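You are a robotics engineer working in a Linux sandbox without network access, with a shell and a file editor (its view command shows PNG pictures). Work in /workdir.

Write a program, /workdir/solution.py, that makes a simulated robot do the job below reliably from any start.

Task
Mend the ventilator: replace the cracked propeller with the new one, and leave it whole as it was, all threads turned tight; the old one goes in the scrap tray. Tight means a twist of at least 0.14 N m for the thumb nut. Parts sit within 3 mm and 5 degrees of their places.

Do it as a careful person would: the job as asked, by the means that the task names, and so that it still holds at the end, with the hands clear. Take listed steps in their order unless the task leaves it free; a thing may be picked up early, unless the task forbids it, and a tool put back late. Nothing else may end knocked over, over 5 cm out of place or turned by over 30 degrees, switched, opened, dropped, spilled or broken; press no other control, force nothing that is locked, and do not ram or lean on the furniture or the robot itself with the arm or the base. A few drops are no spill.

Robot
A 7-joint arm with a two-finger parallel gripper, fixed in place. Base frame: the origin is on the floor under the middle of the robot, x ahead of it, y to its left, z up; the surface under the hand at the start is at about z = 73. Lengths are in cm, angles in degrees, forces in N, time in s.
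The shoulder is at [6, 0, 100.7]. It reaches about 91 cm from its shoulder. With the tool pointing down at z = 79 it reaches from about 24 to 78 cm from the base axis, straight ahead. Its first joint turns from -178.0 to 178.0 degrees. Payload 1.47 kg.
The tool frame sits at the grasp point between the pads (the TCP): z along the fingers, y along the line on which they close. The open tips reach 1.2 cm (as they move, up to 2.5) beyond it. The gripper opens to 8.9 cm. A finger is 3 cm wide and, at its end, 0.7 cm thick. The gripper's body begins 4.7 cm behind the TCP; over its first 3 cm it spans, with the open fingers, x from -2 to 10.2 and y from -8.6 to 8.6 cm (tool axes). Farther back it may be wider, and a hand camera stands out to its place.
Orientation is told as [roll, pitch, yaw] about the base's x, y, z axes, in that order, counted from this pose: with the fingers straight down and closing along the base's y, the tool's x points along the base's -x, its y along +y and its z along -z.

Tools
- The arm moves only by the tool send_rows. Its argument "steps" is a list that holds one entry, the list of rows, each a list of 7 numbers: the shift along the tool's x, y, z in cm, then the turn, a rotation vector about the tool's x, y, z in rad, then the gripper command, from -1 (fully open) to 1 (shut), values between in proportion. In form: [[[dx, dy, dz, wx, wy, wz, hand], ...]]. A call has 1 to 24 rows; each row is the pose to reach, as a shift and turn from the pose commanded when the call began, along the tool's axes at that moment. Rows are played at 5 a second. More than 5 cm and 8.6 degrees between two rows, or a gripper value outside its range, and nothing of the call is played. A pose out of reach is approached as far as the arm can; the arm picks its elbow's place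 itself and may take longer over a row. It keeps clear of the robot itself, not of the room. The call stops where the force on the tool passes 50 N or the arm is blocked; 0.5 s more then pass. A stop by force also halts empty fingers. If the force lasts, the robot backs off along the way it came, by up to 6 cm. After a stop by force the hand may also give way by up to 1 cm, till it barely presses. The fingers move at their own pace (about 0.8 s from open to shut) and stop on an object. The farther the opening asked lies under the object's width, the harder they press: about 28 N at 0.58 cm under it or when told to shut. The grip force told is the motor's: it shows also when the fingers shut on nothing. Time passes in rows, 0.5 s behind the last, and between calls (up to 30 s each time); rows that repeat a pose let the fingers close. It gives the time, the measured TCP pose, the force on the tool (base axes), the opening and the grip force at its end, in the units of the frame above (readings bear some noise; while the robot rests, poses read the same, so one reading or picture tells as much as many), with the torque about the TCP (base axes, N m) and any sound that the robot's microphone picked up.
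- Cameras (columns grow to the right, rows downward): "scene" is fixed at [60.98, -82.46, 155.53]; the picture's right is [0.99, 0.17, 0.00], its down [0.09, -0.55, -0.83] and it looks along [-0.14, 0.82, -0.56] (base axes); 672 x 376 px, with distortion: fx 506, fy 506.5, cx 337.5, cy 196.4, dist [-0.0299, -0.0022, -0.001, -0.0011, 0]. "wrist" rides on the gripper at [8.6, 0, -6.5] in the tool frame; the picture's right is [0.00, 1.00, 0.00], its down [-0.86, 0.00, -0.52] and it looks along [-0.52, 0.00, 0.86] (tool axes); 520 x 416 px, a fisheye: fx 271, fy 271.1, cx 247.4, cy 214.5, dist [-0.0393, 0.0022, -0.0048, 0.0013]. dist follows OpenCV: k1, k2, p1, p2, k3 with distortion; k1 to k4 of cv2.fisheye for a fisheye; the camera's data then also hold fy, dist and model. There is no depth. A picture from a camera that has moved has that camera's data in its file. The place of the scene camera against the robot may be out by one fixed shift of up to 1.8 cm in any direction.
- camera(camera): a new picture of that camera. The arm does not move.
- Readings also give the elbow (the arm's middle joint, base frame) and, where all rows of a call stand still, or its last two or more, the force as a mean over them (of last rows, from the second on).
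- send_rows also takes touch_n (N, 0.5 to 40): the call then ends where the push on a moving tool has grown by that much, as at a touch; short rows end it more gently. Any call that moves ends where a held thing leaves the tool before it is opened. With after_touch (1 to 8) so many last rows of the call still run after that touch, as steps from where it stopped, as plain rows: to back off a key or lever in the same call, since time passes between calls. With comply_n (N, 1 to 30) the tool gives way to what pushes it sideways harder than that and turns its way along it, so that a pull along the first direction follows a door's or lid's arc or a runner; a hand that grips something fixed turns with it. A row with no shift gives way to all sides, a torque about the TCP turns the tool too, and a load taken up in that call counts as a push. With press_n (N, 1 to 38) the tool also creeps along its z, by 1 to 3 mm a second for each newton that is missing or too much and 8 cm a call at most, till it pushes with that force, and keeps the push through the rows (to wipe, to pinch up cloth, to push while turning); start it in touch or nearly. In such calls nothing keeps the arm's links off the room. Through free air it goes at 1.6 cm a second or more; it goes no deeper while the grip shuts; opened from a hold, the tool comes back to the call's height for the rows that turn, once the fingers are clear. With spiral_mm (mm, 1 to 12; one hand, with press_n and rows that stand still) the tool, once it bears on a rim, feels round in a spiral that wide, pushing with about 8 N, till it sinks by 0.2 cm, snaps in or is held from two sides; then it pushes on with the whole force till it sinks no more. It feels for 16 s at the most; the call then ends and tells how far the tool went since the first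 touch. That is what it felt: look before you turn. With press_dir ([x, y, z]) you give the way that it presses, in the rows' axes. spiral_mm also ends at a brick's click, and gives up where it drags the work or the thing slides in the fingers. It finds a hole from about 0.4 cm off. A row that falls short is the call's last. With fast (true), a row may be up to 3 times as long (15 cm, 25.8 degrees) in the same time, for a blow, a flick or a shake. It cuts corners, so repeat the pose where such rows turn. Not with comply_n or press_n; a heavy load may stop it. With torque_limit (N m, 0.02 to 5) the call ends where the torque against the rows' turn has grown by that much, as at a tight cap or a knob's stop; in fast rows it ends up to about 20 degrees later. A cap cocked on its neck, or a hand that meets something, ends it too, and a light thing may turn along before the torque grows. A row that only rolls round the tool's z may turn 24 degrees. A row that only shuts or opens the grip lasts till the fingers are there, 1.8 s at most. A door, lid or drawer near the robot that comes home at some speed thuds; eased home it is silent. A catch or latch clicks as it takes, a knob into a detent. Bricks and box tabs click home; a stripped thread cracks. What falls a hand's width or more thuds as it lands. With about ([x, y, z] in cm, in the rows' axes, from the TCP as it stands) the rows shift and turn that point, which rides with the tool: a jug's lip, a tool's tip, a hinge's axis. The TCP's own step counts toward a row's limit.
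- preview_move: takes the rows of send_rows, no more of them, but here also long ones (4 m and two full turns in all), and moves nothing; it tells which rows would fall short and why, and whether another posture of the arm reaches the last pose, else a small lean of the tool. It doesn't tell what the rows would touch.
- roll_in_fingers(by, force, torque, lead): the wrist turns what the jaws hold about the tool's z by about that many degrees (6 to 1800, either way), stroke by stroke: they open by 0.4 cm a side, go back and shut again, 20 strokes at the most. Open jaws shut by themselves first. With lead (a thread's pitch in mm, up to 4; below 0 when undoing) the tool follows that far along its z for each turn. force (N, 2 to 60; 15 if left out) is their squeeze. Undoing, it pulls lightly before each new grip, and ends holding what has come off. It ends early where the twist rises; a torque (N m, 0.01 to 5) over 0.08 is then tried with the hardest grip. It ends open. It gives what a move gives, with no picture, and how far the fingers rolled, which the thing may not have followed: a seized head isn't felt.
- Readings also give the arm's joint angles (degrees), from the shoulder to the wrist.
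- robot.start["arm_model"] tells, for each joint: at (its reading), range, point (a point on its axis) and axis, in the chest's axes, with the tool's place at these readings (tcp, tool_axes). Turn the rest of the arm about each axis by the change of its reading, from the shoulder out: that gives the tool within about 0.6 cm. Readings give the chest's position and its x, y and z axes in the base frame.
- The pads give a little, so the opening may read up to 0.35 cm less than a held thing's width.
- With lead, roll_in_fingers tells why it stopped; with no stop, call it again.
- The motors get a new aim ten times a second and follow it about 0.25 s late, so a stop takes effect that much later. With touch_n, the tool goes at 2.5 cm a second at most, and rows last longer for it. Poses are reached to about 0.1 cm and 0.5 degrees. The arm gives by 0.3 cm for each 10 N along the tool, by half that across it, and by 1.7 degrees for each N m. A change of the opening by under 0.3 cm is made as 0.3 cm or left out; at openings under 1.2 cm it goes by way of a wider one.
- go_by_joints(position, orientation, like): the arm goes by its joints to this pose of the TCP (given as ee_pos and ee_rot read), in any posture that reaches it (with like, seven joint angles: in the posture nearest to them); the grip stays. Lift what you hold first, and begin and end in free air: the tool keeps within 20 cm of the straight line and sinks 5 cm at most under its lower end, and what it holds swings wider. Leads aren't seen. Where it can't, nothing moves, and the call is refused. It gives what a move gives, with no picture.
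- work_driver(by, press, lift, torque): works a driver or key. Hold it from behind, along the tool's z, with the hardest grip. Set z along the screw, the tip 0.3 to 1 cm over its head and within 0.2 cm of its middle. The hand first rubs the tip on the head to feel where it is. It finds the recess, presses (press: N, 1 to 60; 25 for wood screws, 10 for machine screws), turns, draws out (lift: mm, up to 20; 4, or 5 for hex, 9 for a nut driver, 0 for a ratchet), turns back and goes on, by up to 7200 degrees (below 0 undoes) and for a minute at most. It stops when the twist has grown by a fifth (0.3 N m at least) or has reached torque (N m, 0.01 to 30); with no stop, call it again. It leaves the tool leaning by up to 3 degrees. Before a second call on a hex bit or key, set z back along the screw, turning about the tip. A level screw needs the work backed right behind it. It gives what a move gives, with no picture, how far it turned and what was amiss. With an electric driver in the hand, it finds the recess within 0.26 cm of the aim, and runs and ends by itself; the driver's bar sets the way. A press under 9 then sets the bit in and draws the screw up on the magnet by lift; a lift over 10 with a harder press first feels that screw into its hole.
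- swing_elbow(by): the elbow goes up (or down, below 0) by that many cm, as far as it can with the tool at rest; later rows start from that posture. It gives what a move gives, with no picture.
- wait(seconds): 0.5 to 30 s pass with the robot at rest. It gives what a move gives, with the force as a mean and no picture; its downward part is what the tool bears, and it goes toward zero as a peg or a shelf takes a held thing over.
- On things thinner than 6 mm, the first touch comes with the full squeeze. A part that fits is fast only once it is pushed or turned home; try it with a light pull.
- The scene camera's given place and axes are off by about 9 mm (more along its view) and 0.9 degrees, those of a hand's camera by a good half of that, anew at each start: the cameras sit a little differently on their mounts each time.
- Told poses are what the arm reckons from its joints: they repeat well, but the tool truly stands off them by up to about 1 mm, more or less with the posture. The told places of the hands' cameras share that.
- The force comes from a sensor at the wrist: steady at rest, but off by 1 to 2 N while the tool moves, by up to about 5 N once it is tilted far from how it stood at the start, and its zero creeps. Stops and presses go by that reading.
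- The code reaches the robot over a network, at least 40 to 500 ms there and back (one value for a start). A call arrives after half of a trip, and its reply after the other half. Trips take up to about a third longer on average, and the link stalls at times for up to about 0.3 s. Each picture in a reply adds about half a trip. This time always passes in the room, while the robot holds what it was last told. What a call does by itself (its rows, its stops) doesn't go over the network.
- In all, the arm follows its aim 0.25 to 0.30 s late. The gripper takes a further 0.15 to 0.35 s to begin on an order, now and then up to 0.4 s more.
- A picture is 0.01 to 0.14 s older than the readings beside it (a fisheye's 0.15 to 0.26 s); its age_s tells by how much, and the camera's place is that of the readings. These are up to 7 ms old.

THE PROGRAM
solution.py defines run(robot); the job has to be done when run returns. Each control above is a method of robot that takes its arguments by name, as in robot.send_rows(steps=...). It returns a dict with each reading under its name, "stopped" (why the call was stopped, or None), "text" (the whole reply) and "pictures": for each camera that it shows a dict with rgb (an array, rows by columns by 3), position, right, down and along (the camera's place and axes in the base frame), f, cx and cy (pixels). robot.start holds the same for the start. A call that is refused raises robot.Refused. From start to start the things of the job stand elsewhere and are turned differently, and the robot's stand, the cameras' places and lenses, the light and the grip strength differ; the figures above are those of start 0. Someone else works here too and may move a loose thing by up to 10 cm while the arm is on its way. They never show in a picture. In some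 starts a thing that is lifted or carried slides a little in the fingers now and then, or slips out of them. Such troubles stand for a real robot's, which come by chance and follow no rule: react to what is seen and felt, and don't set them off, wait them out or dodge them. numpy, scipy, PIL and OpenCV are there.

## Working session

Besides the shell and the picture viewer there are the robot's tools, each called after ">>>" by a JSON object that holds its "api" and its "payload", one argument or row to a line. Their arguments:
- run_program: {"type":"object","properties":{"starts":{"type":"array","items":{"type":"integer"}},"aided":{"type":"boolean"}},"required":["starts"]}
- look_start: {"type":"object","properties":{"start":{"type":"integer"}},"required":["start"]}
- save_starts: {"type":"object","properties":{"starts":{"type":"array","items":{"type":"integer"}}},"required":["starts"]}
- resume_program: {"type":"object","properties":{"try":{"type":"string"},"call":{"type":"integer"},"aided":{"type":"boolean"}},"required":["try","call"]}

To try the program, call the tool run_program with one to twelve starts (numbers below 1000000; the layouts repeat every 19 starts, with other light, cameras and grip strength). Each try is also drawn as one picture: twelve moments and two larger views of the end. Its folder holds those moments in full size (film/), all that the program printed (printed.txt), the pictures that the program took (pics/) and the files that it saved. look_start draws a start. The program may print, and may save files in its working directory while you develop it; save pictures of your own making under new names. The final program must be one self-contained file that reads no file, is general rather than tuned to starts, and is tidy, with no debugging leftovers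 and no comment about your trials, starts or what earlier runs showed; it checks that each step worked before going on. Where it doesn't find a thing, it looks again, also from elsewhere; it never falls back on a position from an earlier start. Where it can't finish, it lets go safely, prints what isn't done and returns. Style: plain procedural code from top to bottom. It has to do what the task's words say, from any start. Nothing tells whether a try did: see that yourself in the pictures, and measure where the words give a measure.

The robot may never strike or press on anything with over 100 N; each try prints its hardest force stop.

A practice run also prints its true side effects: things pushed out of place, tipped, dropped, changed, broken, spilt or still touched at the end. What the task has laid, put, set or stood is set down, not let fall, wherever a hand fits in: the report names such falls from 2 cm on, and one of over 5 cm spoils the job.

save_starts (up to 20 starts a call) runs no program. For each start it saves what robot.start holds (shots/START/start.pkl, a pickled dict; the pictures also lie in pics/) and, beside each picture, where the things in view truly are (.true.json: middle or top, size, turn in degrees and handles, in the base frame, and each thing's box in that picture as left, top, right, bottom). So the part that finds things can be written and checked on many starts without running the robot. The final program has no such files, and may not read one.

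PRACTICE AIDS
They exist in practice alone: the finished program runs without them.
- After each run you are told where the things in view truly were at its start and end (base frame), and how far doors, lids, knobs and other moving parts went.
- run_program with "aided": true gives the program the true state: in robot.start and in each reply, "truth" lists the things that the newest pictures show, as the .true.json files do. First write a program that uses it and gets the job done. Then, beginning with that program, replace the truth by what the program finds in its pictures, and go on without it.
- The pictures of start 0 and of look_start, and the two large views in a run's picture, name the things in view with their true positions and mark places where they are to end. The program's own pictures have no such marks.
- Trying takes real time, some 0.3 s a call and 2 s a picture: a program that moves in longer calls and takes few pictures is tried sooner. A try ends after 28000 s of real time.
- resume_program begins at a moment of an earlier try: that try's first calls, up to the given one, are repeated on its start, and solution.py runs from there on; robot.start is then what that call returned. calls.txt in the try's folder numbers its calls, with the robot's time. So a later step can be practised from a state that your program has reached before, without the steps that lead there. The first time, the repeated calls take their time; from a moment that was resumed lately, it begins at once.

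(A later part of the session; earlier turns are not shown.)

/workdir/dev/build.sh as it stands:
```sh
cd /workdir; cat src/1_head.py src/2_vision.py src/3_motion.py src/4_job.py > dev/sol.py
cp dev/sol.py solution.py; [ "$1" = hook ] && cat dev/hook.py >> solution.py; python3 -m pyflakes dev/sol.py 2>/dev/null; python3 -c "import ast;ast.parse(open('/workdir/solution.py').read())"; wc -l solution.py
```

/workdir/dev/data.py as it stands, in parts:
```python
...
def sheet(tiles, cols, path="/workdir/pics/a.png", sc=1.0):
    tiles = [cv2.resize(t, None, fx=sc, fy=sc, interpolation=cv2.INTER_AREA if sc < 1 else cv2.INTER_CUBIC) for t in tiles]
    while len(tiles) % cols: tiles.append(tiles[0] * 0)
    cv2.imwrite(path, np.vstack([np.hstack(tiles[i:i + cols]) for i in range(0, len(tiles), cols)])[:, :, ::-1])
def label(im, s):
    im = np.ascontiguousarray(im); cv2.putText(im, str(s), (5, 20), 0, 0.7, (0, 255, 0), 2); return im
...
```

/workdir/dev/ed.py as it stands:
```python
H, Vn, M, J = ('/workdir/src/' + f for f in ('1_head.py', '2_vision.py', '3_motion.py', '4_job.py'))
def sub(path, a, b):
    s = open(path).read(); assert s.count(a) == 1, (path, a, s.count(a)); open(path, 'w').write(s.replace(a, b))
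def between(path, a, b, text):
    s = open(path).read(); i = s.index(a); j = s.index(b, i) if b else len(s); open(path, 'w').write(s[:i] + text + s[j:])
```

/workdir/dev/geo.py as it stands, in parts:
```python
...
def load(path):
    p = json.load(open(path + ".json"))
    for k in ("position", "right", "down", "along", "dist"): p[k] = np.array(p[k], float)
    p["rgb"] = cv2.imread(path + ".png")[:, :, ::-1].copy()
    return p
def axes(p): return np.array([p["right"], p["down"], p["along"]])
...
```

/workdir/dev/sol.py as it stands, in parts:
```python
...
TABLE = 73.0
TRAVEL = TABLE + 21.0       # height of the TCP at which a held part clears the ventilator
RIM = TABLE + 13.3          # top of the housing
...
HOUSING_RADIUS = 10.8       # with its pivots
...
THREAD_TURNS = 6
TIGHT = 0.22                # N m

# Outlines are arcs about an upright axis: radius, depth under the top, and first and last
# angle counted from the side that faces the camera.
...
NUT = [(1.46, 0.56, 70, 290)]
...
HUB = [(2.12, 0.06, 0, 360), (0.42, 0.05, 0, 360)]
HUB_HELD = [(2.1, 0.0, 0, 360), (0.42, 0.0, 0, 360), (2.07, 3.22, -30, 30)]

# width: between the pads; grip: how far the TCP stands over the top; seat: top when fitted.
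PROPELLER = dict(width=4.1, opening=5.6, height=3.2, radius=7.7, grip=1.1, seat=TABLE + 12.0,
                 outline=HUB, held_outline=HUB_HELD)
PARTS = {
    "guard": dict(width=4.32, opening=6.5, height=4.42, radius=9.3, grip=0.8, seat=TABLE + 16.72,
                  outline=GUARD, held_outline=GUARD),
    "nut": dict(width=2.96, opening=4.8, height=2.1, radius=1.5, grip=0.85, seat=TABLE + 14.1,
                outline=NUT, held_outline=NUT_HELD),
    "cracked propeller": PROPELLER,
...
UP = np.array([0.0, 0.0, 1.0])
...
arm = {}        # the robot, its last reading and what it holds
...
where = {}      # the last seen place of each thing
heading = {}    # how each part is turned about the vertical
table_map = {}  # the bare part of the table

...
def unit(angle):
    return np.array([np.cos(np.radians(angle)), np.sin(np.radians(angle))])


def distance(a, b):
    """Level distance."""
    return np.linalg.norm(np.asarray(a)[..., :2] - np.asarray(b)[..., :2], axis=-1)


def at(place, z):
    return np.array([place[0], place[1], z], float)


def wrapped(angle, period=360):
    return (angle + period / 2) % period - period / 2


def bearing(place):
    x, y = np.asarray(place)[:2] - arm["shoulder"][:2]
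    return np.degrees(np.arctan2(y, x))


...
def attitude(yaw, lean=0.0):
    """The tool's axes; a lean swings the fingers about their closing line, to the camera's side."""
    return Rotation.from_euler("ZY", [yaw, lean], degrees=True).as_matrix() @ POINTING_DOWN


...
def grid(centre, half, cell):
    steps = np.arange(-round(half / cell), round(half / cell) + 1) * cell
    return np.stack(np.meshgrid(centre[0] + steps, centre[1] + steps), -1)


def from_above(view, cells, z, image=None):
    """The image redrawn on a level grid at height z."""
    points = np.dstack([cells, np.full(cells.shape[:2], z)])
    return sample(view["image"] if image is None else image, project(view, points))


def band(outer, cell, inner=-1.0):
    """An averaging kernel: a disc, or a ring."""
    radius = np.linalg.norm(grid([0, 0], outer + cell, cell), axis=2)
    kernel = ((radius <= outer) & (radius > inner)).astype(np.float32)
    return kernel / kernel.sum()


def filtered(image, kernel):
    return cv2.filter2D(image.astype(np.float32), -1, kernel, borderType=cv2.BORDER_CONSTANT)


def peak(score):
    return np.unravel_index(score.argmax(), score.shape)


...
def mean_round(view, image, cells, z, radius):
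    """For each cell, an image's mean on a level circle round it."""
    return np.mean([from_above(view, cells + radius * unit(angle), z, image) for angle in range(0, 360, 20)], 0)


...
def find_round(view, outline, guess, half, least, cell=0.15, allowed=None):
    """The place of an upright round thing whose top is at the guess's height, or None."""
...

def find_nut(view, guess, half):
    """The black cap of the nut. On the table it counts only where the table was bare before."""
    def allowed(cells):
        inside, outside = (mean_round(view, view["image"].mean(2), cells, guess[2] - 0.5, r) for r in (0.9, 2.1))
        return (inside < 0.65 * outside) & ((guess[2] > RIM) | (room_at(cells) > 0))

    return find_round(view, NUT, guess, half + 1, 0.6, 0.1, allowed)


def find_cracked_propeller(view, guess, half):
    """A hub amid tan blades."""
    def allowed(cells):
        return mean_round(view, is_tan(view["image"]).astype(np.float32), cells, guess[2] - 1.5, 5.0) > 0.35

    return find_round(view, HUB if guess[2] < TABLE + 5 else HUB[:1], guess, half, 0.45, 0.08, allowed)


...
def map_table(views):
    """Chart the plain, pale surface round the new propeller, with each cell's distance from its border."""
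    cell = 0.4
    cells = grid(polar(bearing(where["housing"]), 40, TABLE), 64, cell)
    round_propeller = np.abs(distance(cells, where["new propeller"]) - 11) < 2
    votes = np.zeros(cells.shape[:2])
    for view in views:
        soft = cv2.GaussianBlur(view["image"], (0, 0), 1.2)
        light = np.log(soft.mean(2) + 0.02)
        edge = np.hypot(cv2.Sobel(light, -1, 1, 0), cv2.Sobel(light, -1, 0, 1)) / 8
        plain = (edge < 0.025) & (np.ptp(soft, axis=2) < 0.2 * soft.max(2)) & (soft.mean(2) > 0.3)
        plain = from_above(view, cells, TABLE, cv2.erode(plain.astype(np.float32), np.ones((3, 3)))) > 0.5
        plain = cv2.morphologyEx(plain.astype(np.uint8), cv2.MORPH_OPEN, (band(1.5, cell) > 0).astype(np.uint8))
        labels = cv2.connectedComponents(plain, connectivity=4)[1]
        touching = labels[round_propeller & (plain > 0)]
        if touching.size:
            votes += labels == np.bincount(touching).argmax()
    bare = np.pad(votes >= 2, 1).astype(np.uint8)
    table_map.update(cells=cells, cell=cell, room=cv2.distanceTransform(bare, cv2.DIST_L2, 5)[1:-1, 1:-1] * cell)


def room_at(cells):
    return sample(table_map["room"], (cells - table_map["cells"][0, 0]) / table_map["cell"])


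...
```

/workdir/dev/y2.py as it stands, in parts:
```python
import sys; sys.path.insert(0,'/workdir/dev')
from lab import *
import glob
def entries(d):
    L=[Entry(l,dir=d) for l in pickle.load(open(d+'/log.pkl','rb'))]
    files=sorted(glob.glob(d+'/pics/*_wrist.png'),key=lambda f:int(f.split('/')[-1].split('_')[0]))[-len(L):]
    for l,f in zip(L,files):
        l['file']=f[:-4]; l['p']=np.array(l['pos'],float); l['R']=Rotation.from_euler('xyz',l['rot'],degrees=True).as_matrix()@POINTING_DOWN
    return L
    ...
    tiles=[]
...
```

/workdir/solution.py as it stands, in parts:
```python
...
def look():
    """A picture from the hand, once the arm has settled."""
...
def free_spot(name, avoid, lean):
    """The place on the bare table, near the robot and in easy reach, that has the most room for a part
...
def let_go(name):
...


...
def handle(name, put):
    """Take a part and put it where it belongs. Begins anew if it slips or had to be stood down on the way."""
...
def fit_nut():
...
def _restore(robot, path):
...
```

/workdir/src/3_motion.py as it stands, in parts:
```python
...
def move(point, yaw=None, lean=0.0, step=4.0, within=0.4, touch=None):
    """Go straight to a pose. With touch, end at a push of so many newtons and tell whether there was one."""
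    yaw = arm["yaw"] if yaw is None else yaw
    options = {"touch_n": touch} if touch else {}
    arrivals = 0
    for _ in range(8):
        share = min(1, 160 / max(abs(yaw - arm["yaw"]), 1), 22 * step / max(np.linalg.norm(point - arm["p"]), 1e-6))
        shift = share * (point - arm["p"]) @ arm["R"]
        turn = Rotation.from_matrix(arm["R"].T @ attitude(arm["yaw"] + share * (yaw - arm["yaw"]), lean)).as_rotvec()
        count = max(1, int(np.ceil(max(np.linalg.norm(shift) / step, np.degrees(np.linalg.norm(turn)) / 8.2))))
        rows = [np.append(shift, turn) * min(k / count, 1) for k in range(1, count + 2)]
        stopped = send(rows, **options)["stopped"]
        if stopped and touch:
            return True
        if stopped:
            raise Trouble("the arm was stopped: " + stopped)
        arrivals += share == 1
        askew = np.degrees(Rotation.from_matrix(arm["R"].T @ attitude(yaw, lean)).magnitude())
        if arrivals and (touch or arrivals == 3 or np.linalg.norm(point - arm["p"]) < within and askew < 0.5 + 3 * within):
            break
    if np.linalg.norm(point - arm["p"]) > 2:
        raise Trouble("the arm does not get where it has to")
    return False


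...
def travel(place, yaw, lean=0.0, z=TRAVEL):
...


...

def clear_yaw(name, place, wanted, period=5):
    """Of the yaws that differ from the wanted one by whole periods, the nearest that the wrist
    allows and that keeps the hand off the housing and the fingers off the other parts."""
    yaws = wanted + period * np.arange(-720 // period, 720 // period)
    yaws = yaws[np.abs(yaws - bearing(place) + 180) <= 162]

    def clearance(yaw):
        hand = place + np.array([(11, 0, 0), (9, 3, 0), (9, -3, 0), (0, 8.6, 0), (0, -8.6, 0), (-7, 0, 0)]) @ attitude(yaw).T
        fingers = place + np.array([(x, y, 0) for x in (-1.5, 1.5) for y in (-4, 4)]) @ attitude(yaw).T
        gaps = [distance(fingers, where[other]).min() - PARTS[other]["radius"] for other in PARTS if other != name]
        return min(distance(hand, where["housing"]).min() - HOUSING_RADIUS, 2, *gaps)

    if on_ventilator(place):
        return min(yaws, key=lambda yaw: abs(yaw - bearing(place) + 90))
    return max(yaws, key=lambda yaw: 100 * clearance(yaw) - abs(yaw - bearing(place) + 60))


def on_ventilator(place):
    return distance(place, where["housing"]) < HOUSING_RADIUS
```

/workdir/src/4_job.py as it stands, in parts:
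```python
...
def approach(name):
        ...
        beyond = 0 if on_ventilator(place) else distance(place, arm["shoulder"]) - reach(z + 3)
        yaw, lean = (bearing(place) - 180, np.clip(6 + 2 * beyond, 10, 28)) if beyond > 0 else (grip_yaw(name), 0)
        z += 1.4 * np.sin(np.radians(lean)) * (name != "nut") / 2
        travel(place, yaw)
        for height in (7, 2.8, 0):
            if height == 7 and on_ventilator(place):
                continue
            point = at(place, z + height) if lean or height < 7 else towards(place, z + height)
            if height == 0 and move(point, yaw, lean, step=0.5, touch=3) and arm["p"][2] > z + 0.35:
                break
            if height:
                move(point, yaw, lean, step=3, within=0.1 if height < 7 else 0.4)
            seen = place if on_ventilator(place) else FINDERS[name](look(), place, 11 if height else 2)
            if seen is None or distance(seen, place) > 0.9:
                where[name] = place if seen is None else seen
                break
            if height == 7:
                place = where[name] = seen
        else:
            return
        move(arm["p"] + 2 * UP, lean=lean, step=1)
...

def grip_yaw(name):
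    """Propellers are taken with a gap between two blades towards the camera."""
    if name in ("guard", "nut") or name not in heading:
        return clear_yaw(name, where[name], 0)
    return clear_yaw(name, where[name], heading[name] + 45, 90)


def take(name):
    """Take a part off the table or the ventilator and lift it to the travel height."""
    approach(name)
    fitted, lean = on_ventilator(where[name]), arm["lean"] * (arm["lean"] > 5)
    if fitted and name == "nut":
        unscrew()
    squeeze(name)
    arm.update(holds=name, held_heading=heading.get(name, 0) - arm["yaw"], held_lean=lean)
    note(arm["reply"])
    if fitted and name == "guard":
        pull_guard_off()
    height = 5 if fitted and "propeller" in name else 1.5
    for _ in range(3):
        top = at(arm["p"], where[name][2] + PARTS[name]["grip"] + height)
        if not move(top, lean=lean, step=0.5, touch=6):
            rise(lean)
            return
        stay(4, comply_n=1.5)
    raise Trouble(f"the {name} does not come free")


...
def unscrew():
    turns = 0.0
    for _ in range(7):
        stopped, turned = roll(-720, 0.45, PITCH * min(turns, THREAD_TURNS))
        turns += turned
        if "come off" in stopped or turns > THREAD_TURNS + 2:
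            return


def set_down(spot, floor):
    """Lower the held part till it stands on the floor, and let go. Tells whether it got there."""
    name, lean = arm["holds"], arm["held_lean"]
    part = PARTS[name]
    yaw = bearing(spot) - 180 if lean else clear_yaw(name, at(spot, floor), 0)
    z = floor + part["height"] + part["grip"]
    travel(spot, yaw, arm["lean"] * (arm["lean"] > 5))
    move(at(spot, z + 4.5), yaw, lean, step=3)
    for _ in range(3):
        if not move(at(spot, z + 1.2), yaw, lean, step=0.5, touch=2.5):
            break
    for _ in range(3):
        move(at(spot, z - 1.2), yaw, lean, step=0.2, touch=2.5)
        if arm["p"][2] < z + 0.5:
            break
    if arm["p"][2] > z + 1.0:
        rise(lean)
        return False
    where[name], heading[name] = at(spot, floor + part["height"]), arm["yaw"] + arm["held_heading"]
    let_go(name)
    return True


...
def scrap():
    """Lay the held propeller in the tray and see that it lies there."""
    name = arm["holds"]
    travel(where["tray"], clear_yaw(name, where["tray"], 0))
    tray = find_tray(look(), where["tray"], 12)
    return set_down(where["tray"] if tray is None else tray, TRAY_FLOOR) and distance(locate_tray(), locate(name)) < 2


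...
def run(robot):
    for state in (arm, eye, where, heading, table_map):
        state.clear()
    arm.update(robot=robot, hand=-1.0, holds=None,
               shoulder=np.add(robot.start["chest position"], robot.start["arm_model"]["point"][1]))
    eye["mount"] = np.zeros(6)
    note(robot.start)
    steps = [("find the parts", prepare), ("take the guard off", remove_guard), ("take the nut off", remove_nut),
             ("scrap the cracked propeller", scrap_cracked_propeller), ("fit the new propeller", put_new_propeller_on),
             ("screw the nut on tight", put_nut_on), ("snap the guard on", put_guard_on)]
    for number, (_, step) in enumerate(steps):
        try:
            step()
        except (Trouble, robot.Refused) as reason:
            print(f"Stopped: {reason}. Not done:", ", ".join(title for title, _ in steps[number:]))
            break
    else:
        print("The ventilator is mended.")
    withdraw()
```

```bash
cd /workdir/dev; python3 - <<'E'
from ed import *
sub(H,'''TIGHT = 0.22                # N m
''','''TIGHT = 0.22                # N m
TIPPING = 65                # the lean at which a held nut falls onto its next face when let go
''')
sub(H,'''HUB_HELD = [(2.1, 0.0, 0, 360), (0.42, 0.0, 0, 360), (2.07, 3.22, -30, 30)]
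''','''HUB_HELD = [(2.1, 0.0, 0, 360), (0.42, 0.0, 0, 360), (2.07, 3.22, -30, 30)]

# The nut's shape and the mouth of its hole as circles: radius, and height over its middle.
NUT_BODY = [(0.0, 0.97), (0.9, 0.8), (1.43, 0.55), (1.39, -1.05)]
NUT_HOLE = [(0.37, -1.05)]

# The hand's widest points in the tool's axes.
HAND = [(11, 0, 0), (10, 3, 0), (10, -3, 0), (-4.5, 0, 0)] + [(x, y, 0) for x in (-2, 2) for y in (-8.6, -5, 5, 8.6)]
FINGERS = [(x, y, 0) for x in (-1.5, 1.5) for y in (-4, 4)]
''')
sub(H,'''table_map = {}  #''','''tumbled = {}    # how far a part on the table is tipped from upright
table_map = {}  #''')
between(Vn,'def find_nut','def find_cracked','''def dark_spot(view, guess, half):
    """The darkest nut-sized spot where the table was bare before, or else the guess."""
    cell = 0.2
    cells = grid(guess, half + 3, cell)
    light = from_above(view, cells, TABLE + 1.3).mean(2)
    around = cv2.erode(light, (band(2.7, cell, 2.3) > 0).astype(np.uint8))
    score = (around - filtered(light, band(1.2, cell))) / (around + 0.05)
    score *= (room_at(cells) > 0) & (distance(cells, guess) <= half)
    return at(cells[peak(score)], guess[2]) if score.max() > 0.2 else guess


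def match_nut(view, spot, tilt, way):
    """How well the nut, tipped by so much towards that way, fits the picture near a spot, and where."""
    cell, level = 0.05, TABLE + 1.3
    turn = Rotation.from_euler("ZY", [way, tilt], degrees=True)
    middle = at(spot, TABLE + (1.45 if tilt == 90 else 1.05))

    def silhouette(circles):
        points = [at(radius * unit(angle), height) for radius, height in circles for angle in range(0, 360, 15)]
        rays = middle + turn.apply(points) - view["position"]
        flat = view["position"] + rays * (level - view["position"][2]) / rays[:, 2:]
        return cv2.convexHull(np.round((flat - middle)[:, :2] / cell + 56).astype(np.int32))

    def edges(image):
        return cv2.GaussianBlur(image, (0, 0), 1.5) - cv2.GaussianBlur(image, (0, 0), 8)

    drawing = cv2.fillConvexPoly(np.zeros((113, 113), np.float32), silhouette(NUT_BODY), -1)
    if turn.apply(UP) @ (view["position"] - middle) < 0:
        cv2.fillConvexPoly(drawing, silhouette(NUT_HOLE), -2)
    light = np.log(from_above(view, grid(spot, 4, cell), level).mean(2) + 0.05)
    score = cv2.matchTemplate(edges(light), edges(drawing), cv2.TM_CCOEFF_NORMED)
    return score.max(), at(grid(spot, 1.2, cell)[peak(score)], spot[2])


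def find_nut(view, guess, half):
    """The black nut. On the table it may have tumbled and rolled; how it lies is told from high up."""
    def dark(cells):
        inside, outside = (mean_round(view, view["image"].mean(2), cells, guess[2] - 0.5, r) for r in (0.9, 2.1))
        return inside < 0.65 * outside

    if guess[2] > RIM:
        return find_round(view, NUT, guess, half + 1, 0.6, 0.1, dark)
    high = view["position"][2] > TRAVEL
    spot = dark_spot(view, guess, 1.6 * half)
    poses = [(0, 0), (180, 0)] + [(90, way) for way in range(0, 360, 10)] if high else [(tumbled["nut"], heading["nut"])]
    pose = max(poses, key=lambda pose: match_nut(view, spot, *pose)[0])
    score, place = match_nut(view, spot, *pose)
    if score < (0.66 if high else 0.38):
        return None
    tumbled["nut"], heading["nut"] = pose
    return place


''')
sub(Vn,'''    bare = np.pad(votes >= 2, 1).astype(np.uint8)''','''    bare = np.pad((votes >= 2) | (distance(cells, where["new propeller"]) < 9), 1).astype(np.uint8)''')
sub(Vn,'"""Chart the plain, pale surface round the new propeller, with','"""Chart the plain, pale surface round and under the new propeller, with')
sub(M,'''        if arrivals and (touch or arrivals == 3 or np.linalg.norm(point - arm["p"]) < within and askew < 0.5 + 3 * within):''','''        if arrivals == 3 or arrivals and np.linalg.norm(point - arm["p"]) < within and askew < 0.5 + 3 * within:''')
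between(M,'def clear_yaw','def on_vent','''def clear_yaw(name, place, wanted=0, period=5, liked=-60):
    """A yaw that differs from the wanted one by whole periods, that the wrist allows and that keeps the hand
    off the housing and the fingers off the other parts. The liked one is counted from the place's bearing."""
    yaws = wanted + period * np.arange(-720 // period, 720 // period)
    yaws = yaws[np.abs(yaws - bearing(place) + 180) <= 162]

    def clearance(yaw):
        hand, fingers = place + HAND @ attitude(yaw).T, place + FINGERS @ attitude(yaw).T
        gaps = [distance(fingers, where[other]).min() - PARTS[other]["radius"] for other in PARTS if other != name]
        return min(distance(hand, where["housing"]).min() - HOUSING_RADIUS, 2, *gaps)

    if on_ventilator(place):
        return min(yaws, key=lambda yaw: abs(yaw - bearing(place) + 90))
    return max(yaws, key=lambda yaw: 100 * clearance(yaw) - abs(yaw - bearing(place) - liked))


''')
sub(J,'''            if height == 0 and move(point, yaw, lean, step=0.5, touch=3) and arm["p"][2] > z + 0.35:
                break
            if height:
                move(point, yaw, lean, step=3, within=0.1 if height < 7 else 0.4)
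''','''            touched = move(point, yaw, lean, step=0.5, within=0.1 if height == 2.8 else 0.4, touch=8 if height else 3)
            if touched and arm["p"][2] > z + 0.35:
                break
''')
between(J,'def grip_yaw','def take','''def grip_yaw(name):
    """A lying nut is taken with its cap towards the camera, a propeller with a gap between two blades."""
    if tumbled.get(name) == 90:
        return clear_yaw(name, where[name], heading[name], 180, wrapped(heading[name] - bearing(where[name])) - 180)
    if "propeller" in name and name in heading:
        return clear_yaw(name, where[name], heading[name] + 45, 90)
    return clear_yaw(name, where[name])


''')
sub(J,'''    """Take a part off the table or the ventilator and lift it to the travel height."""''','''    """Take a part off the table or the ventilator and lift it to the travel height. It is to be stood down
    at the lean that it was taken with, but a tumbled nut at one that tips it a quarter turn on."""''')
sub(J,'''    arm.update(holds=name, held_heading=heading.get(name, 0) - arm["yaw"], held_lean=lean)
''','''    tipping = TIPPING if tumbled.pop(name, 0) else 0
    arm.update(holds=name, held_heading=heading.get(name, 0) - arm["yaw"], held_lean=lean or tipping)
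''')
sub(J,'clear_yaw(name, at(spot, floor), 0)','clear_yaw(name, at(spot, floor))')
sub(J,'clear_yaw(name, where["tray"], 0)','clear_yaw(name, where["tray"])')
sub(J,'travel(spot, yaw, arm["lean"] * (arm["lean"] > 5))','travel(spot, yaw, min(lean, arm["lean"]))')
sub(J,'for state in (arm, eye, where, heading, table_map):','for state in (arm, eye, where, heading, tumbled, table_map):')
sub(J,'''    for _ in range(7):
        try:''','''    for _ in range(8):
        try:''')
E
grep -n "def move" -A24 ../src/3_motion.py; grep -n "def approach" -A36 ../src/4_job.py
```

```text
38:def move(point, yaw=None, lean=0.0, step=4.0, within=0.4, touch=None):
39-    """Go straight to a pose. With touch, end at a push of so many newtons and tell whether there was one."""
40-    yaw = arm["yaw"] if yaw is None else yaw
41-    options = {"touch_n": touch} if touch else {}
42-    arrivals = 0
43-    for _ in range(8):
44-        share = min(1, 160 / max(abs(yaw - arm["yaw"]), 1), 22 * step / max(np.linalg.norm(point - arm["p"]), 1e-6))
45-        shift = share * (point - arm["p"]) @ arm["R"]
46-        turn = Rotation.from_matrix(arm["R"].T @ attitude(arm["yaw"] + share * (yaw - arm["yaw"]), lean)).as_rotvec()
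47-        count = max(1, int(np.ceil(max(np.linalg.norm(shift) / step, np.degrees(np.linalg.norm(turn)) / 8.2))))
48-        rows = [np.append(shift, turn) * min(k / count, 1) for k in range(1, count + 2)]
49-        stopped = send(rows, **options)["stopped"]
50-        if stopped and touch:
51-            return True
52-        if stopped:
53-            raise Trouble("the arm was stopped: " + stopped)
54-        arrivals += share == 1
55-        askew = np.degrees(Rotation.from_matrix(arm["R"].T @ attitude(yaw, lean)).magnitude())
56-        if arrivals == 3 or arrivals and np.linalg.norm(point - arm["p"]) < within and askew < 0.5 + 3 * within:
57-            break
58-    if np.linalg.norm(point - arm["p"]) > 2:
59-        raise Trouble("the arm does not get where it has to")
60-    return False
61-
62-
137:def approach(name):
138-    """Bring the open fingers round a part, looking again on the way down in case it is moved.
139-    A part beyond the upright hand's reach is approached with a lean."""
140-    part = PARTS[name]
141-    set_fingers(part["opening"])
142-    for _ in range(6):
143-        travel(where[name], grip_yaw(name))
144-        if name != "guard" and on_ventilator(where[name]):
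145-            locate_housing()
146-        place = locate(name)
147-        if name != "guard" and on_ventilator(place):
148-            place = where[name] = at(where["housing"], place[2])
149-        z = place[2] + part["grip"]
150-        beyond = 0 if on_ventilator(place) else distance(place, arm["shoulder"]) - reach(z + 3)
151-        yaw, lean = (bearing(place) - 180, np.clip(6 + 2 * beyond, 10, 28)) if beyond > 0 else (grip_yaw(name), 0)
152-        z += 1.4 * np.sin(np.radians(lean)) * (name != "nut") / 2
153-        travel(place, yaw)
154-        for height in (7, 2.8, 0):
155-            if height == 7 and on_ventilator(place):
156-                continue
157-            point = at(place, z + height) if lean or height < 7 else towards(place, z + height)
158-            touched = move(point, yaw, lean, step=0.5, within=0.1 if height == 2.8 else 0.4, touch=8 if height else 3)
159-            if touched and arm["p"][2] > z + 0.35:
160-                break
161-            seen = place if on_ventilator(place) else FINDERS[name](look(), place, 11 if height else 2)
162-            if seen is None or distance(seen, place) > 0.9:
163-                where[name] = place if seen is None else seen
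164-                break
165-            if height == 7:
166-                place = where[name] = seen
167-        else:
168-            return
169-        move(arm["p"] + 2 * UP, lean=lean, step=1)
170-    raise Trouble(f"the fingers do not get round the {name}")
171-
172-
173-def grip_yaw(name):
```

```bash
cd /workdir/dev; python3 - <<'E'
from ed import *
sub(J,'z += 1.4 * np.sin(np.radians(lean)) * (name != "nut") / 2','z += 0.7 * np.sin(np.radians(lean)) * (name != "nut")')
E
cd /workdir; cat > dev/drv2.py <<'E'

def _nut():
    look()
    return [(t["centre"], t["tilt"]) for t in arm["robot"].truth if t["name"] == "thumb nut"]
def _test(robot):
    import glob
    tcp = np.array(robot.start["ee_pos"])
    best = min(glob.glob("/workdir/runs/024_start*/state_put_nut_on.pkl"), key=lambda f: np.linalg.norm(_pickle.load(open(f, "rb"))["arm"]["p"] - tcp))
    _restore(robot, best)
    rng = np.random.default_rng(int(tcp[0] * 100) + SEED)
    handle("nut", lambda: True)
    for k in range(4):
        spot = free_spot("nut", [], 30)
        way = spot - where["housing"][:2]
        spot = where["housing"][:2] + way / np.linalg.norm(way) * rng.uniform(14, 22)
        yaw, lean = bearing(spot) - rng.uniform(120, 240), rng.uniform(20, 60)
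        travel(spot, yaw); move(at(spot, TRAVEL), yaw, lean)
        where["nut"] = at(arm["p"], TABLE); let_go("nut")
        print("dropped at", np.round(spot, 1), "lies", _nut(), "housing", np.round(where["housing"], 1), "call", robot.n)
        try:
            handle("nut", lambda: True)
        except Trouble as e:
            print("trouble", e, robot.n); return
        print("held", _nut(), "call", robot.n)
    print(fit_nut())
SEED = 0
E
sh dev/build.sh hook; cat dev/drv2.py >> solution.py
```

```text
1111 solution.py
```

>>> {"api": "resume_program", "payload": {
  "try": "024_start59",
  "call": 165,
  "aided": true
}}

```text
start 59: the program ran to its end; ended at 480 s after 50 calls; force stops 0; side effects: df nut on the floor; picture: runs/028_start59/film.png
truly, at the start (base frame, cm): ventilator middle [43.2, 28.9, 79.6], turned -49.0 degrees; new propeller middle [68.7, 15.2, 74.6], turned -94.0 degrees; thumb nut middle [43.2, 28.9, 86.1], turned -49.0 degrees; wire guard middle [43.2, 28.9, 87.5], turned -49.0 degrees; cracked propeller middle [43.2, 28.9, 83.4], turned -49.0 degrees; scrap top [20.0, 43.8, 73.4], turned -52.0 degrees
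truly, at the end (base frame, cm): ventilator middle [43.1, 28.8, 79.6], turned -49.0 degrees; new propeller middle [43.1, 28.9, 83.4], turned -144.0 degrees; thumb nut middle [99.1, -247.0, 1.5], turned -41.0 degrees; wire guard middle [64.3, -4.9, 75.2], turned -63.0 degrees; cracked propeller middle [19.8, 43.8, 75.0], turned 43.0 degrees; scrap top [20.0, 43.8, 73.4], turned -52.0 degrees
dropped at [49.1 11.8] lies [([68.9, -187.6, 1.5], 90)] housing [43.1 28.8 86.3] call 24
trouble the nut is not to be found 50
```

>>> {"api": "resume_program", "payload": {
  "try": "024_start56",
  "call": 166,
  "aided": true
}}

```text
start 56: the program ran to its end; ended at 571 s after 93 calls; force stops 0; side effects: none; picture: runs/029_start56/film.png
truly, at the start (base frame, cm): ventilator middle [54.2, 47.9, 79.6], turned -33.0 degrees; new propeller middle [69.1, 24.6, 74.6], turned 38.0 degrees; thumb nut middle [54.2, 47.9, 86.1], turned -33.0 degrees; wire guard middle [54.2, 47.9, 87.5], turned -33.0 degrees; cracked propeller middle [54.2, 47.9, 83.4], turned -33.0 degrees; scrap top [28.3, 58.9, 73.4], turned -64.0 degrees; scrap tray middle [28.3, 58.9, 74.2], turned -64.0 degrees
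truly, at the end (base frame, cm): ventilator middle [54.2, 47.9, 79.6], turned -33.0 degrees; new propeller middle [54.1, 47.9, 83.4], turned 53.0 degrees; thumb nut middle [50.6, 36.9, 74.0], turned 118.0 degrees; wire guard middle [73.3, 5.4, 75.2], turned -43.0 degrees; cracked propeller middle [28.2, 59.1, 75.0], turned 42.0 degrees; scrap tray middle [28.3, 58.9, 74.2], turned -64.0 degrees; ventilator leaflet middle [66.7, 73.4, 86.3], turned -49.0 degrees
dropped at [50.  34.3] lies [([50.6, 36.9, 74.0], 180)] housing [54.2 47.9 86.3] call 24
trouble the fingers do not get round the nut 93
```

>>> {"api": "resume_program", "payload": {
  "try": "024_start57",
  "call": 168,
  "aided": true
}}

```text
start 57: the program ran to its end; ended at 557 s after 49 calls; force stops 0; side effects: none; picture: runs/030_start57/film.png
truly, at the start (base frame, cm): ventilator middle [51.2, 29.4, 79.6], turned -76.0 degrees; new propeller middle [70.1, 5.3, 74.6], turned 91.0 degrees; thumb nut middle [51.2, 29.4, 86.1], turned -76.0 degrees; wire guard middle [51.2, 29.4, 87.5], turned -76.0 degrees; cracked propeller middle [51.2, 29.4, 83.4], turned -76.0 degrees; scrap top [28.0, 53.3, 73.4], turned -55.0 degrees
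truly, at the end (base frame, cm): ventilator middle [51.2, 29.4, 79.6], turned -76.0 degrees; new propeller middle [51.2, 29.4, 83.4], turned 96.0 degrees; thumb nut middle [53.9, 43.5, 74.5], turned -20.0 degrees; wire guard middle [50.5, 6.9, 75.2], turned -75.0 degrees; cracked propeller middle [27.7, 53.2, 75.0], turned -53.0 degrees; scrap top [28.0, 53.3, 73.4], turned -55.0 degrees; scrap tray middle [28.0, 53.3, 74.2], turned -55.0 degrees
dropped at [31.2 37.4] lies [([53.9, 43.5, 74.5], 90)] housing [51.2 29.4 86.3] call 24
trouble the nut is not to be found 49
```

```bash
cd /workdir; grep -v wait runs/029_start56/trace.txt | sed -n 22,45p | cut -c1-230; cat > dev/y8.py <<'E'
from y2 import *
A=entries('/workdir/runs/029_start56'); B=entries('/workdir/runs/030_start57')
sheet([label(l['pic']['rgb'],l['n']) for l in A[5:8]+B[-3:]],3,sc=0.9)
E
cd dev; python3 y8.py
```

```text
28 _test/handle/take/approach/locate/search/look CAM ventilator [54.2, 47.9, 79.6] -33.0 0; new [54.1, 47.9, 83.4] 53.0 0; thumb [50.6, 36.9, 74.0] 118.0 180; wire [73.3, 5.4, 75.2] -43.0 0; cracked [28.2, 59.1, 75.0] 42.0 0; scra
29 t469.8 take/approach/locate/search/travel/move  {'n': 2, 'd': [-2.38, -1.02, 0.01]} -> [50.51, 36.87, 94.02] [-0.3, 0.3, 99.8] F[0.2, 0.4, -0.3] T[-0.07, 0.06, -0.01] g4.76 e125 j7=128.5 
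31 _test/handle/take/approach/locate/search/look CAM ventilator [54.2, 47.9, 79.6] -33.0 0; new [54.1, 47.9, 83.4] 53.0 0; thumb [50.6, 36.9, 74.0] 118.0 180; wire [73.3, 5.4, 75.2] -43.0 0; cracked [28.2, 59.1, 75.0] 42.0 0; scra
32 t472.8 _test/handle/take/approach/travel/move  {'n': 2, 'd': [-0.0, -0.03, 0.04]} -> [50.53, 36.86, 94.03] [0.2, 0.2, 100.3] F[-0.1, 0.6, -0.8] T[-0.09, -0.01, -0.01] g4.76 e125 j7=127.8 
33 t478.3 _test/handle/take/approach/move  {'touch_n': 8, 'n': 24, 'd': [-0.04, -0.06, 11.0]} -> [50.64, 36.9, 82.96] [0.2, -0.3, 99.8] F[-0.2, 0.6, -0.7] T[-0.09, 0.0, -0.01] g4.76 e123 j7=130.5 
34 t479.5 _test/handle/take/approach/move  {'touch_n': 8, 'n': 2, 'd': [0.01, 0.09, 0.01]} -> [50.51, 36.9, 83.0] [-0.3, 0.3, 99.8] F[0.1, 0.3, -0.7] T[-0.05, 0.03, -0.01] g4.76 e123 j7=131.2 
36 _test/handle/take/approach/look CAM ventilator [54.2, 47.9, 79.6] -33.0 0; new [54.1, 47.9, 83.4] 53.0 0; thumb [50.6, 36.9, 74.0] 118.0 180; wire [73.3, 5.4, 75.2] -43.0 0; cracked [28.2, 59.1, 75.0] 42.0 0; scrap [28.3, 58.9,
37 t483.1 _test/handle/take/approach/move  {'touch_n': 8, 'n': 10, 'd': [0.01, -0.01, 4.26]} -> [50.61, 36.9, 81.32] [-0.7, -0.1, 99.9] F[-0.8, 0.0, 0.4] T[-0.03, -0.06, -0.01] g4.76 e122 j7=132.4 stopped in row 6: the force on th
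38 t484.4 _test/handle/take/approach/move  {'n': 3, 'd': [-0.0, -0.02, -2.0]} -> [50.58, 36.87, 83.31] [0.4, -0.1, 99.8] F[-0.5, 0.5, -0.9] T[-0.08, -0.05, -0.01] g4.76 e123 j7=130.9 
39 t486.3 handle/take/approach/travel/rise/move  {'n': 6, 'd': [-0.02, 0.07, -10.69]} -> [50.61, 36.88, 93.97] [0.3, 0.3, 100.3] F[0.0, 0.3, -0.8] T[-0.06, 0.02, -0.01] g4.76 e125 j7=127.5 
40 t487.5 _test/handle/take/approach/travel/move  {'n': 2, 'd': [-0.0, 0.06, -0.03]} -> [50.6, 36.9, 94.0] [0.2, -0.2, 99.8] F[-0.2, 0.2, -0.7] T[-0.04, -0.01, -0.01] g4.76 e125 j7=127.7 
42 _test/handle/take/approach/locate/search/look CAM ventilator [54.2, 47.9, 79.6] -33.0 0; new [54.1, 47.9, 83.4] 53.0 0; thumb [50.6, 36.9, 74.0] 118.0 180; wire [73.3, 5.4, 75.2] -43.0 0; cracked [28.2, 59.1, 75.0] 42.0 0; scra
43 t490.4 _test/handle/take/approach/travel/move  {'n': 2, 'd': [0.02, 0.05, -0.01]} -> [50.46, 36.86, 93.99] [-0.3, -0.2, 99.8] F[0.0, 0.3, -0.6] T[-0.05, 0.01, -0.01] g4.76 e126 j7=127.9 
44 t495.7 _test/handle/take/approach/move  {'touch_n': 8, 'n': 23, 'd': [0.04, -0.03, 11.0]} -> [50.55, 36.82, 83.03] [-0.1, 0.3, 100.3] F[0.0, 0.3, -0.9] T[-0.04, 0.02, -0.01] g4.76 e123 j7=130.3 
45 t496.8 _test/handle/take/approach/move  {'touch_n': 8, 'n': 2, 'd': [-0.05, -0.01, 0.08]} -> [50.63, 36.9, 82.95] [0.3, -0.2, 99.8] F[-0.3, 0.2, -0.8] T[-0.04, -0.02, -0.02] g4.76 e123 j7=130.2 
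47 _test/handle/take/approach/look CAM ventilator [54.2, 47.9, 79.6] -33.0 0; new [54.1, 47.9, 83.4] 53.0 0; thumb [50.6, 36.9, 74.0] 118.0 180; wire [73.3, 5.4, 75.2] -43.0 0; cracked [28.2, 59.1, 75.0] 42.0 0; scrap [28.3, 58.9,
48 t500.4 _test/handle/take/approach/move  {'touch_n': 8, 'n': 10, 'd': [0.04, -0.01, 4.2]} -> [50.58, 36.88, 81.33] [-0.1, -0.2, 99.8] F[-0.5, -0.7, 0.5] T[0.01, -0.04, -0.03] g4.76 e122 j7=130.8 stopped in row 6: the force on th
49 t501.7 _test/handle/take/approach/move  {'n': 3, 'd': [-0.01, -0.0, -2.0]} -> [50.57, 36.91, 83.29] [0.1, 0.3, 99.8] F[-0.1, 0.3, -0.5] T[-0.06, -0.01, -0.02] g4.76 e123 j7=130.4 
50 t503.7 handle/take/approach/travel/rise/move  {'n': 6, 'd': [0.06, 0.02, -10.71]} -> [50.53, 36.9, 94.07] [0.1, 0.2, 99.8] F[-0.1, 0.4, -0.8] T[-0.07, -0.01, -0.01] g4.76 e126 j7=127.2 
51 t504.9 _test/handle/take/approach/travel/move  {'n': 2, 'd': [0.04, -0.06, 0.07]} -> [50.67, 36.88, 93.91] [0.0, -0.2, 100.2] F[-0.3, 0.4, -0.4] T[-0.08, -0.04, -0.01] g4.76 e125 j7=126.4 
53 _test/handle/take/approach/locate/search/look CAM ventilator [54.2, 47.9, 79.6] -33.0 0; new [54.1, 47.9, 83.4] 53.0 0; thumb [50.6, 36.9, 74.0] 118.0 180; wire [73.3, 5.4, 75.2] -43.0 0; cracked [28.2, 59.1, 75.0] 42.0 0; scra
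54 t507.7 _test/handle/take/approach/travel/move  {'n': 2, 'd': [-0.0, 0.06, -0.09]} -> [50.57, 36.85, 94.02] [0.0, -0.2, 99.8] F[-0.1, 0.4, -0.7] T[-0.07, 0.01, -0.01] g4.76 e126 j7=126.9 
55 t513.0 _test/handle/take/approach/move  {'touch_n': 8, 'n': 23, 'd': [0.02, -0.03, 11.0]} -> [50.67, 36.84, 83.07] [0.1, 0.3, 100.3] F[-0.2, 0.2, -0.6] T[-0.04, -0.01, -0.01] g4.76 e123 j7=129.8 
56 t514.2 _test/handle/take/approach/move  {'touch_n': 8, 'n': 2, 'd': [-0.04, 0.06, 0.12]} -> [50.57, 36.81, 82.97] [-0.5, -0.2, 99.8] F[-0.2, 0.5, -0.7] T[-0.08, -0.01, -0.02] g4.76 e123 j7=130.3 
```

View /workdir/pics/a.png

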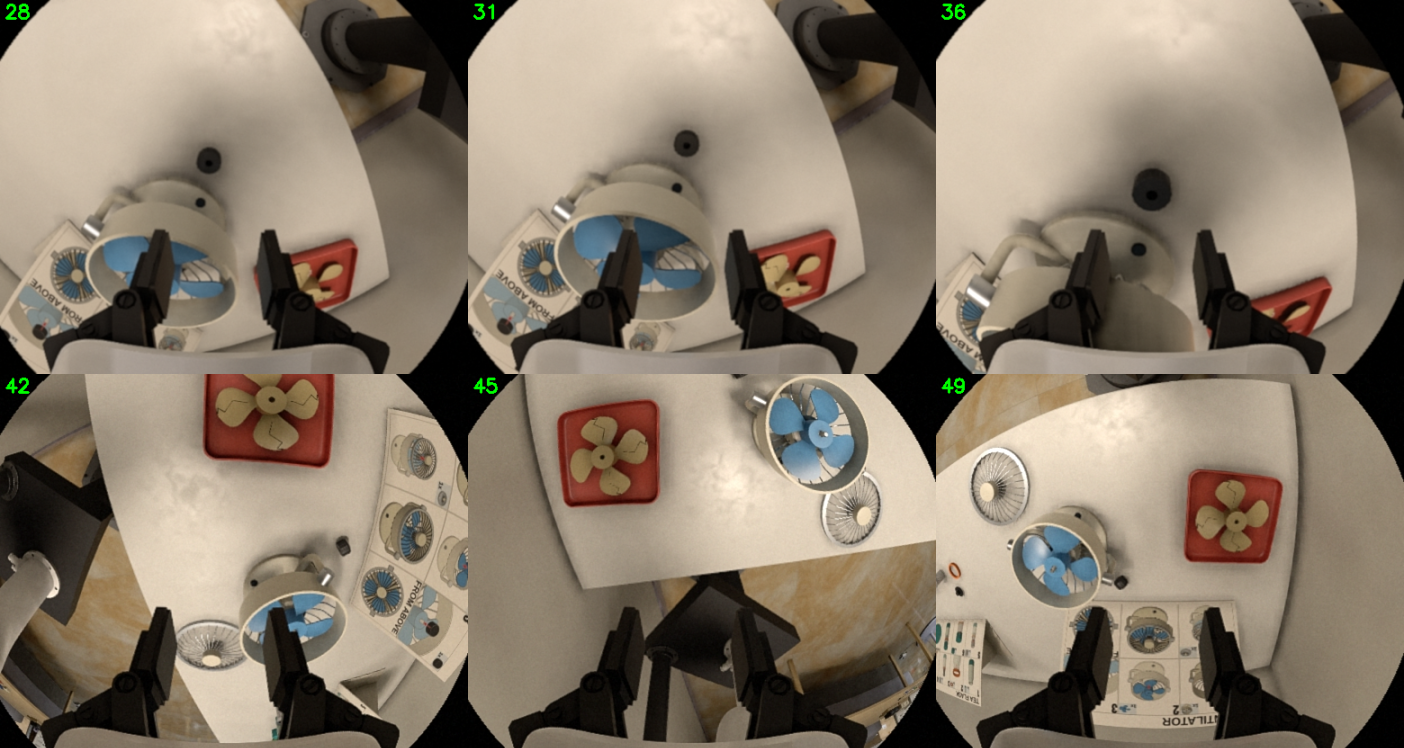

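```bash
cd /workdir/dev; python3 - <<'E'
from ed import *
sub(H,'''HAND = [(11, 0, 0), (10, 3, 0), (10, -3, 0), (-4.5, 0, 0)] + [(x, y, 0) for x in (-2, 2) for y in (-8.6, -5, 5, 8.6)]''',
'''HAND = [(11, 0, 0), (10, 3, 0), (10, -3, 0)] + [(x, y, 0) for x in (-4, 2) for y in np.linspace(-8.6, 8.6, 9)]''')
sub('/workdir/dev/drv2.py','rng.uniform(14, 22)','rng.uniform(15, 24)')
sub('/workdir/dev/drv2.py','''        yaw, lean = bearing(spot) - rng.uniform(120, 240), rng.uniform(20, 60)
        travel(spot, yaw); move(at(spot, TRAVEL), yaw, lean)
''','''        yaw, lean = bearing(spot) - rng.uniform(140, 220), 65
        if k % 2 == 0:
            spot = free_spot("nut", [], 65); yaw = bearing(spot) - rng.uniform(140, 220)
            travel(spot, yaw); move(at(spot, TABLE + 8), yaw, lean); move(at(spot, TABLE + 2.9), yaw, lean, touch=3)
        else:
            yaw = clear_yaw("nut", at(spot, TABLE)); travel(spot, yaw); move(at(spot, TABLE + 8), yaw, touch=5)
''')
E
cd /workdir; sh dev/build.sh hook; cat dev/drv2.py >> solution.py
```

```text
1111 solution.py
```

>>> {"api": "resume_program", "payload": {
  "try": "024_start59",
  "call": 165,
  "aided": true
}}

```text
start 59: the program ran to its end; ended at 963 s after 263 calls; force stops 0; side effects: none; picture: runs/031_start59/film.png
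truly, at the start (base frame, cm): ventilator middle [43.2, 28.9, 79.6], turned -49.0 degrees; new propeller middle [68.7, 15.2, 74.6], turned -94.0 degrees; thumb nut middle [43.2, 28.9, 86.1], turned -49.0 degrees; wire guard middle [43.2, 28.9, 87.5], turned -49.0 degrees; cracked propeller middle [43.2, 28.9, 83.4], turned -49.0 degrees; scrap top [20.0, 43.8, 73.4], turned -52.0 degrees
truly, at the end (base frame, cm): ventilator middle [43.1, 28.8, 79.6], turned -49.0 degrees; new propeller middle [43.1, 28.9, 83.4], turned -144.0 degrees; thumb nut middle [43.1, 28.8, 86.1], turned 23.0 degrees; wire guard middle [64.3, -4.9, 75.2], turned -63.0 degrees; cracked propeller middle [19.8, 43.8, 75.0], turned 43.0 degrees; scrap top [20.0, 43.8, 73.4], turned -52.0 degrees; ventilator leaflet middle [56.6, 57.9, 86.3], turned -64.0 degrees; scrap tray middle [20.0, 43.8, 74.2], turned -52.0 degrees
dropped at [58.  9.] lies [([59.3, 9.3, 74.5], 90)] housing [43.1 28.8 86.3] call 26
held [([59.3, 9.1, 92.1], 0)] call 75
dropped at [49.2 11.4] lies [([48.8, 11.0, 74.0], 0)] housing [43.1 28.8 86.3] call 82
held [([48.8, 11.0, 92.2], 0)] call 102
dropped at [58.  9.] lies [([57.2, 8.0, 74.0], 180)] housing [43.1 28.8 86.3] call 110
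held [([58.7, 9.3, 92.2], 0)] call 202
dropped at [48.3 14. ] lies [([48.3, 13.3, 74.0], 0)] housing [43.1 28.8 86.3] call 210
held [([48.2, 13.3, 92.1], 0)] call 230
True
```

>>> {"api": "resume_program", "payload": {
  "try": "024_start56",
  "call": 166,
  "aided": true
}}

```text
start 56: the program ran to its end; ended at 1057 s after 277 calls; force stops 0; side effects: none; picture: runs/032_start56/film.png
truly, at the start (base frame, cm): ventilator middle [54.2, 47.9, 79.6], turned -33.0 degrees; new propeller middle [69.1, 24.6, 74.6], turned 38.0 degrees; thumb nut middle [54.2, 47.9, 86.1], turned -33.0 degrees; wire guard middle [54.2, 47.9, 87.5], turned -33.0 degrees; cracked propeller middle [54.2, 47.9, 83.4], turned -33.0 degrees; scrap top [28.3, 58.9, 73.4], turned -64.0 degrees; scrap tray middle [28.3, 58.9, 74.2], turned -64.0 degrees
truly, at the end (base frame, cm): ventilator middle [54.2, 47.9, 79.6], turned -33.0 degrees; new propeller middle [54.1, 47.8, 83.4], turned 52.0 degrees; thumb nut middle [54.2, 47.9, 86.1], turned -7.0 degrees; wire guard middle [73.3, 5.4, 75.2], turned -43.0 degrees; cracked propeller middle [28.2, 59.1, 75.0], turned 42.0 degrees; ventilator leaflet middle [66.7, 73.4, 86.3], turned -49.0 degrees; scrap tray middle [28.3, 58.9, 74.2], turned -64.0 degrees
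dropped at [54.8 24.1] lies [([53.5, 23.6, 74.0], 180)] housing [54.2 47.9 86.3] call 27
held [([55.9, 24.8, 92.1], 0)] call 103
dropped at [49.2 31.9] lies [([47.8, 32.1, 74.0], 0)] housing [54.2 47.9 86.3] call 111
held [([47.7, 32.1, 92.0], 0)] call 131
dropped at [54.8 24.1] lies [([53.5, 23.8, 74.0], 180)] housing [54.2 47.9 86.3] call 139
held [([55.8, 24.4, 92.1], 1)] call 216
dropped at [47.2 25.4] lies [([47.5, 25.6, 74.0], 0)] housing [54.2 47.8 86.3] call 223
held [([47.5, 25.5, 92.1], 0)] call 243
True
```

>>> {"api": "resume_program", "payload": {
  "try": "024_start57",
  "call": 168,
  "aided": true
}}

```text
start 57: the program ran to its end; ended at 1119 s after 256 calls; force stops 0; side effects: none; picture: runs/033_start57/film.png
truly, at the start (base frame, cm): ventilator middle [51.2, 29.4, 79.6], turned -76.0 degrees; new propeller middle [70.1, 5.3, 74.6], turned 91.0 degrees; thumb nut middle [51.2, 29.4, 86.1], turned -76.0 degrees; wire guard middle [51.2, 29.4, 87.5], turned -76.0 degrees; cracked propeller middle [51.2, 29.4, 83.4], turned -76.0 degrees; scrap top [28.0, 53.3, 73.4], turned -55.0 degrees
truly, at the end (base frame, cm): ventilator middle [51.2, 29.4, 79.6], turned -76.0 degrees; new propeller middle [51.2, 29.4, 83.4], turned 96.0 degrees; thumb nut middle [51.2, 29.4, 86.1], turned 107.0 degrees; wire guard middle [50.5, 6.9, 75.2], turned -75.0 degrees; cracked propeller middle [27.7, 53.2, 75.0], turned -53.0 degrees; scrap top [28.0, 53.3, 73.4], turned -55.0 degrees; ventilator leaflet middle [63.0, 57.8, 86.3], turned -54.0 degrees; scrap tray middle [28.0, 53.3, 74.2], turned -55.0 degrees
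dropped at [ 66.5 -15.3] lies [([65.5, -14.5, 74.0], 180)] housing [51.2 29.4 86.3] call 27
held [([66.9, -15.6, 92.1], 0)] call 103
dropped at [36.5 35.3] lies [([36.2, 35.7, 74.0], 0)] housing [51.2 29.3 86.3] call 110
held [([36.2, 35.8, 92.2], 0)] call 131
dropped at [ 66.5 -15.3] lies [([67.6, -15.0, 74.5], 90)] housing [51.2 29.3 86.3] call 139
The nut is not in the fingers; looking for it.
held [([57.3, -1.8, 92.1], 1)] call 200
dropped at [32.  37.1] lies [([31.4, 36.1, 74.0], 0)] housing [51.2 29.3 86.3] call 207
held [([31.4, 36.0, 92.2], 0)] call 226
True
```

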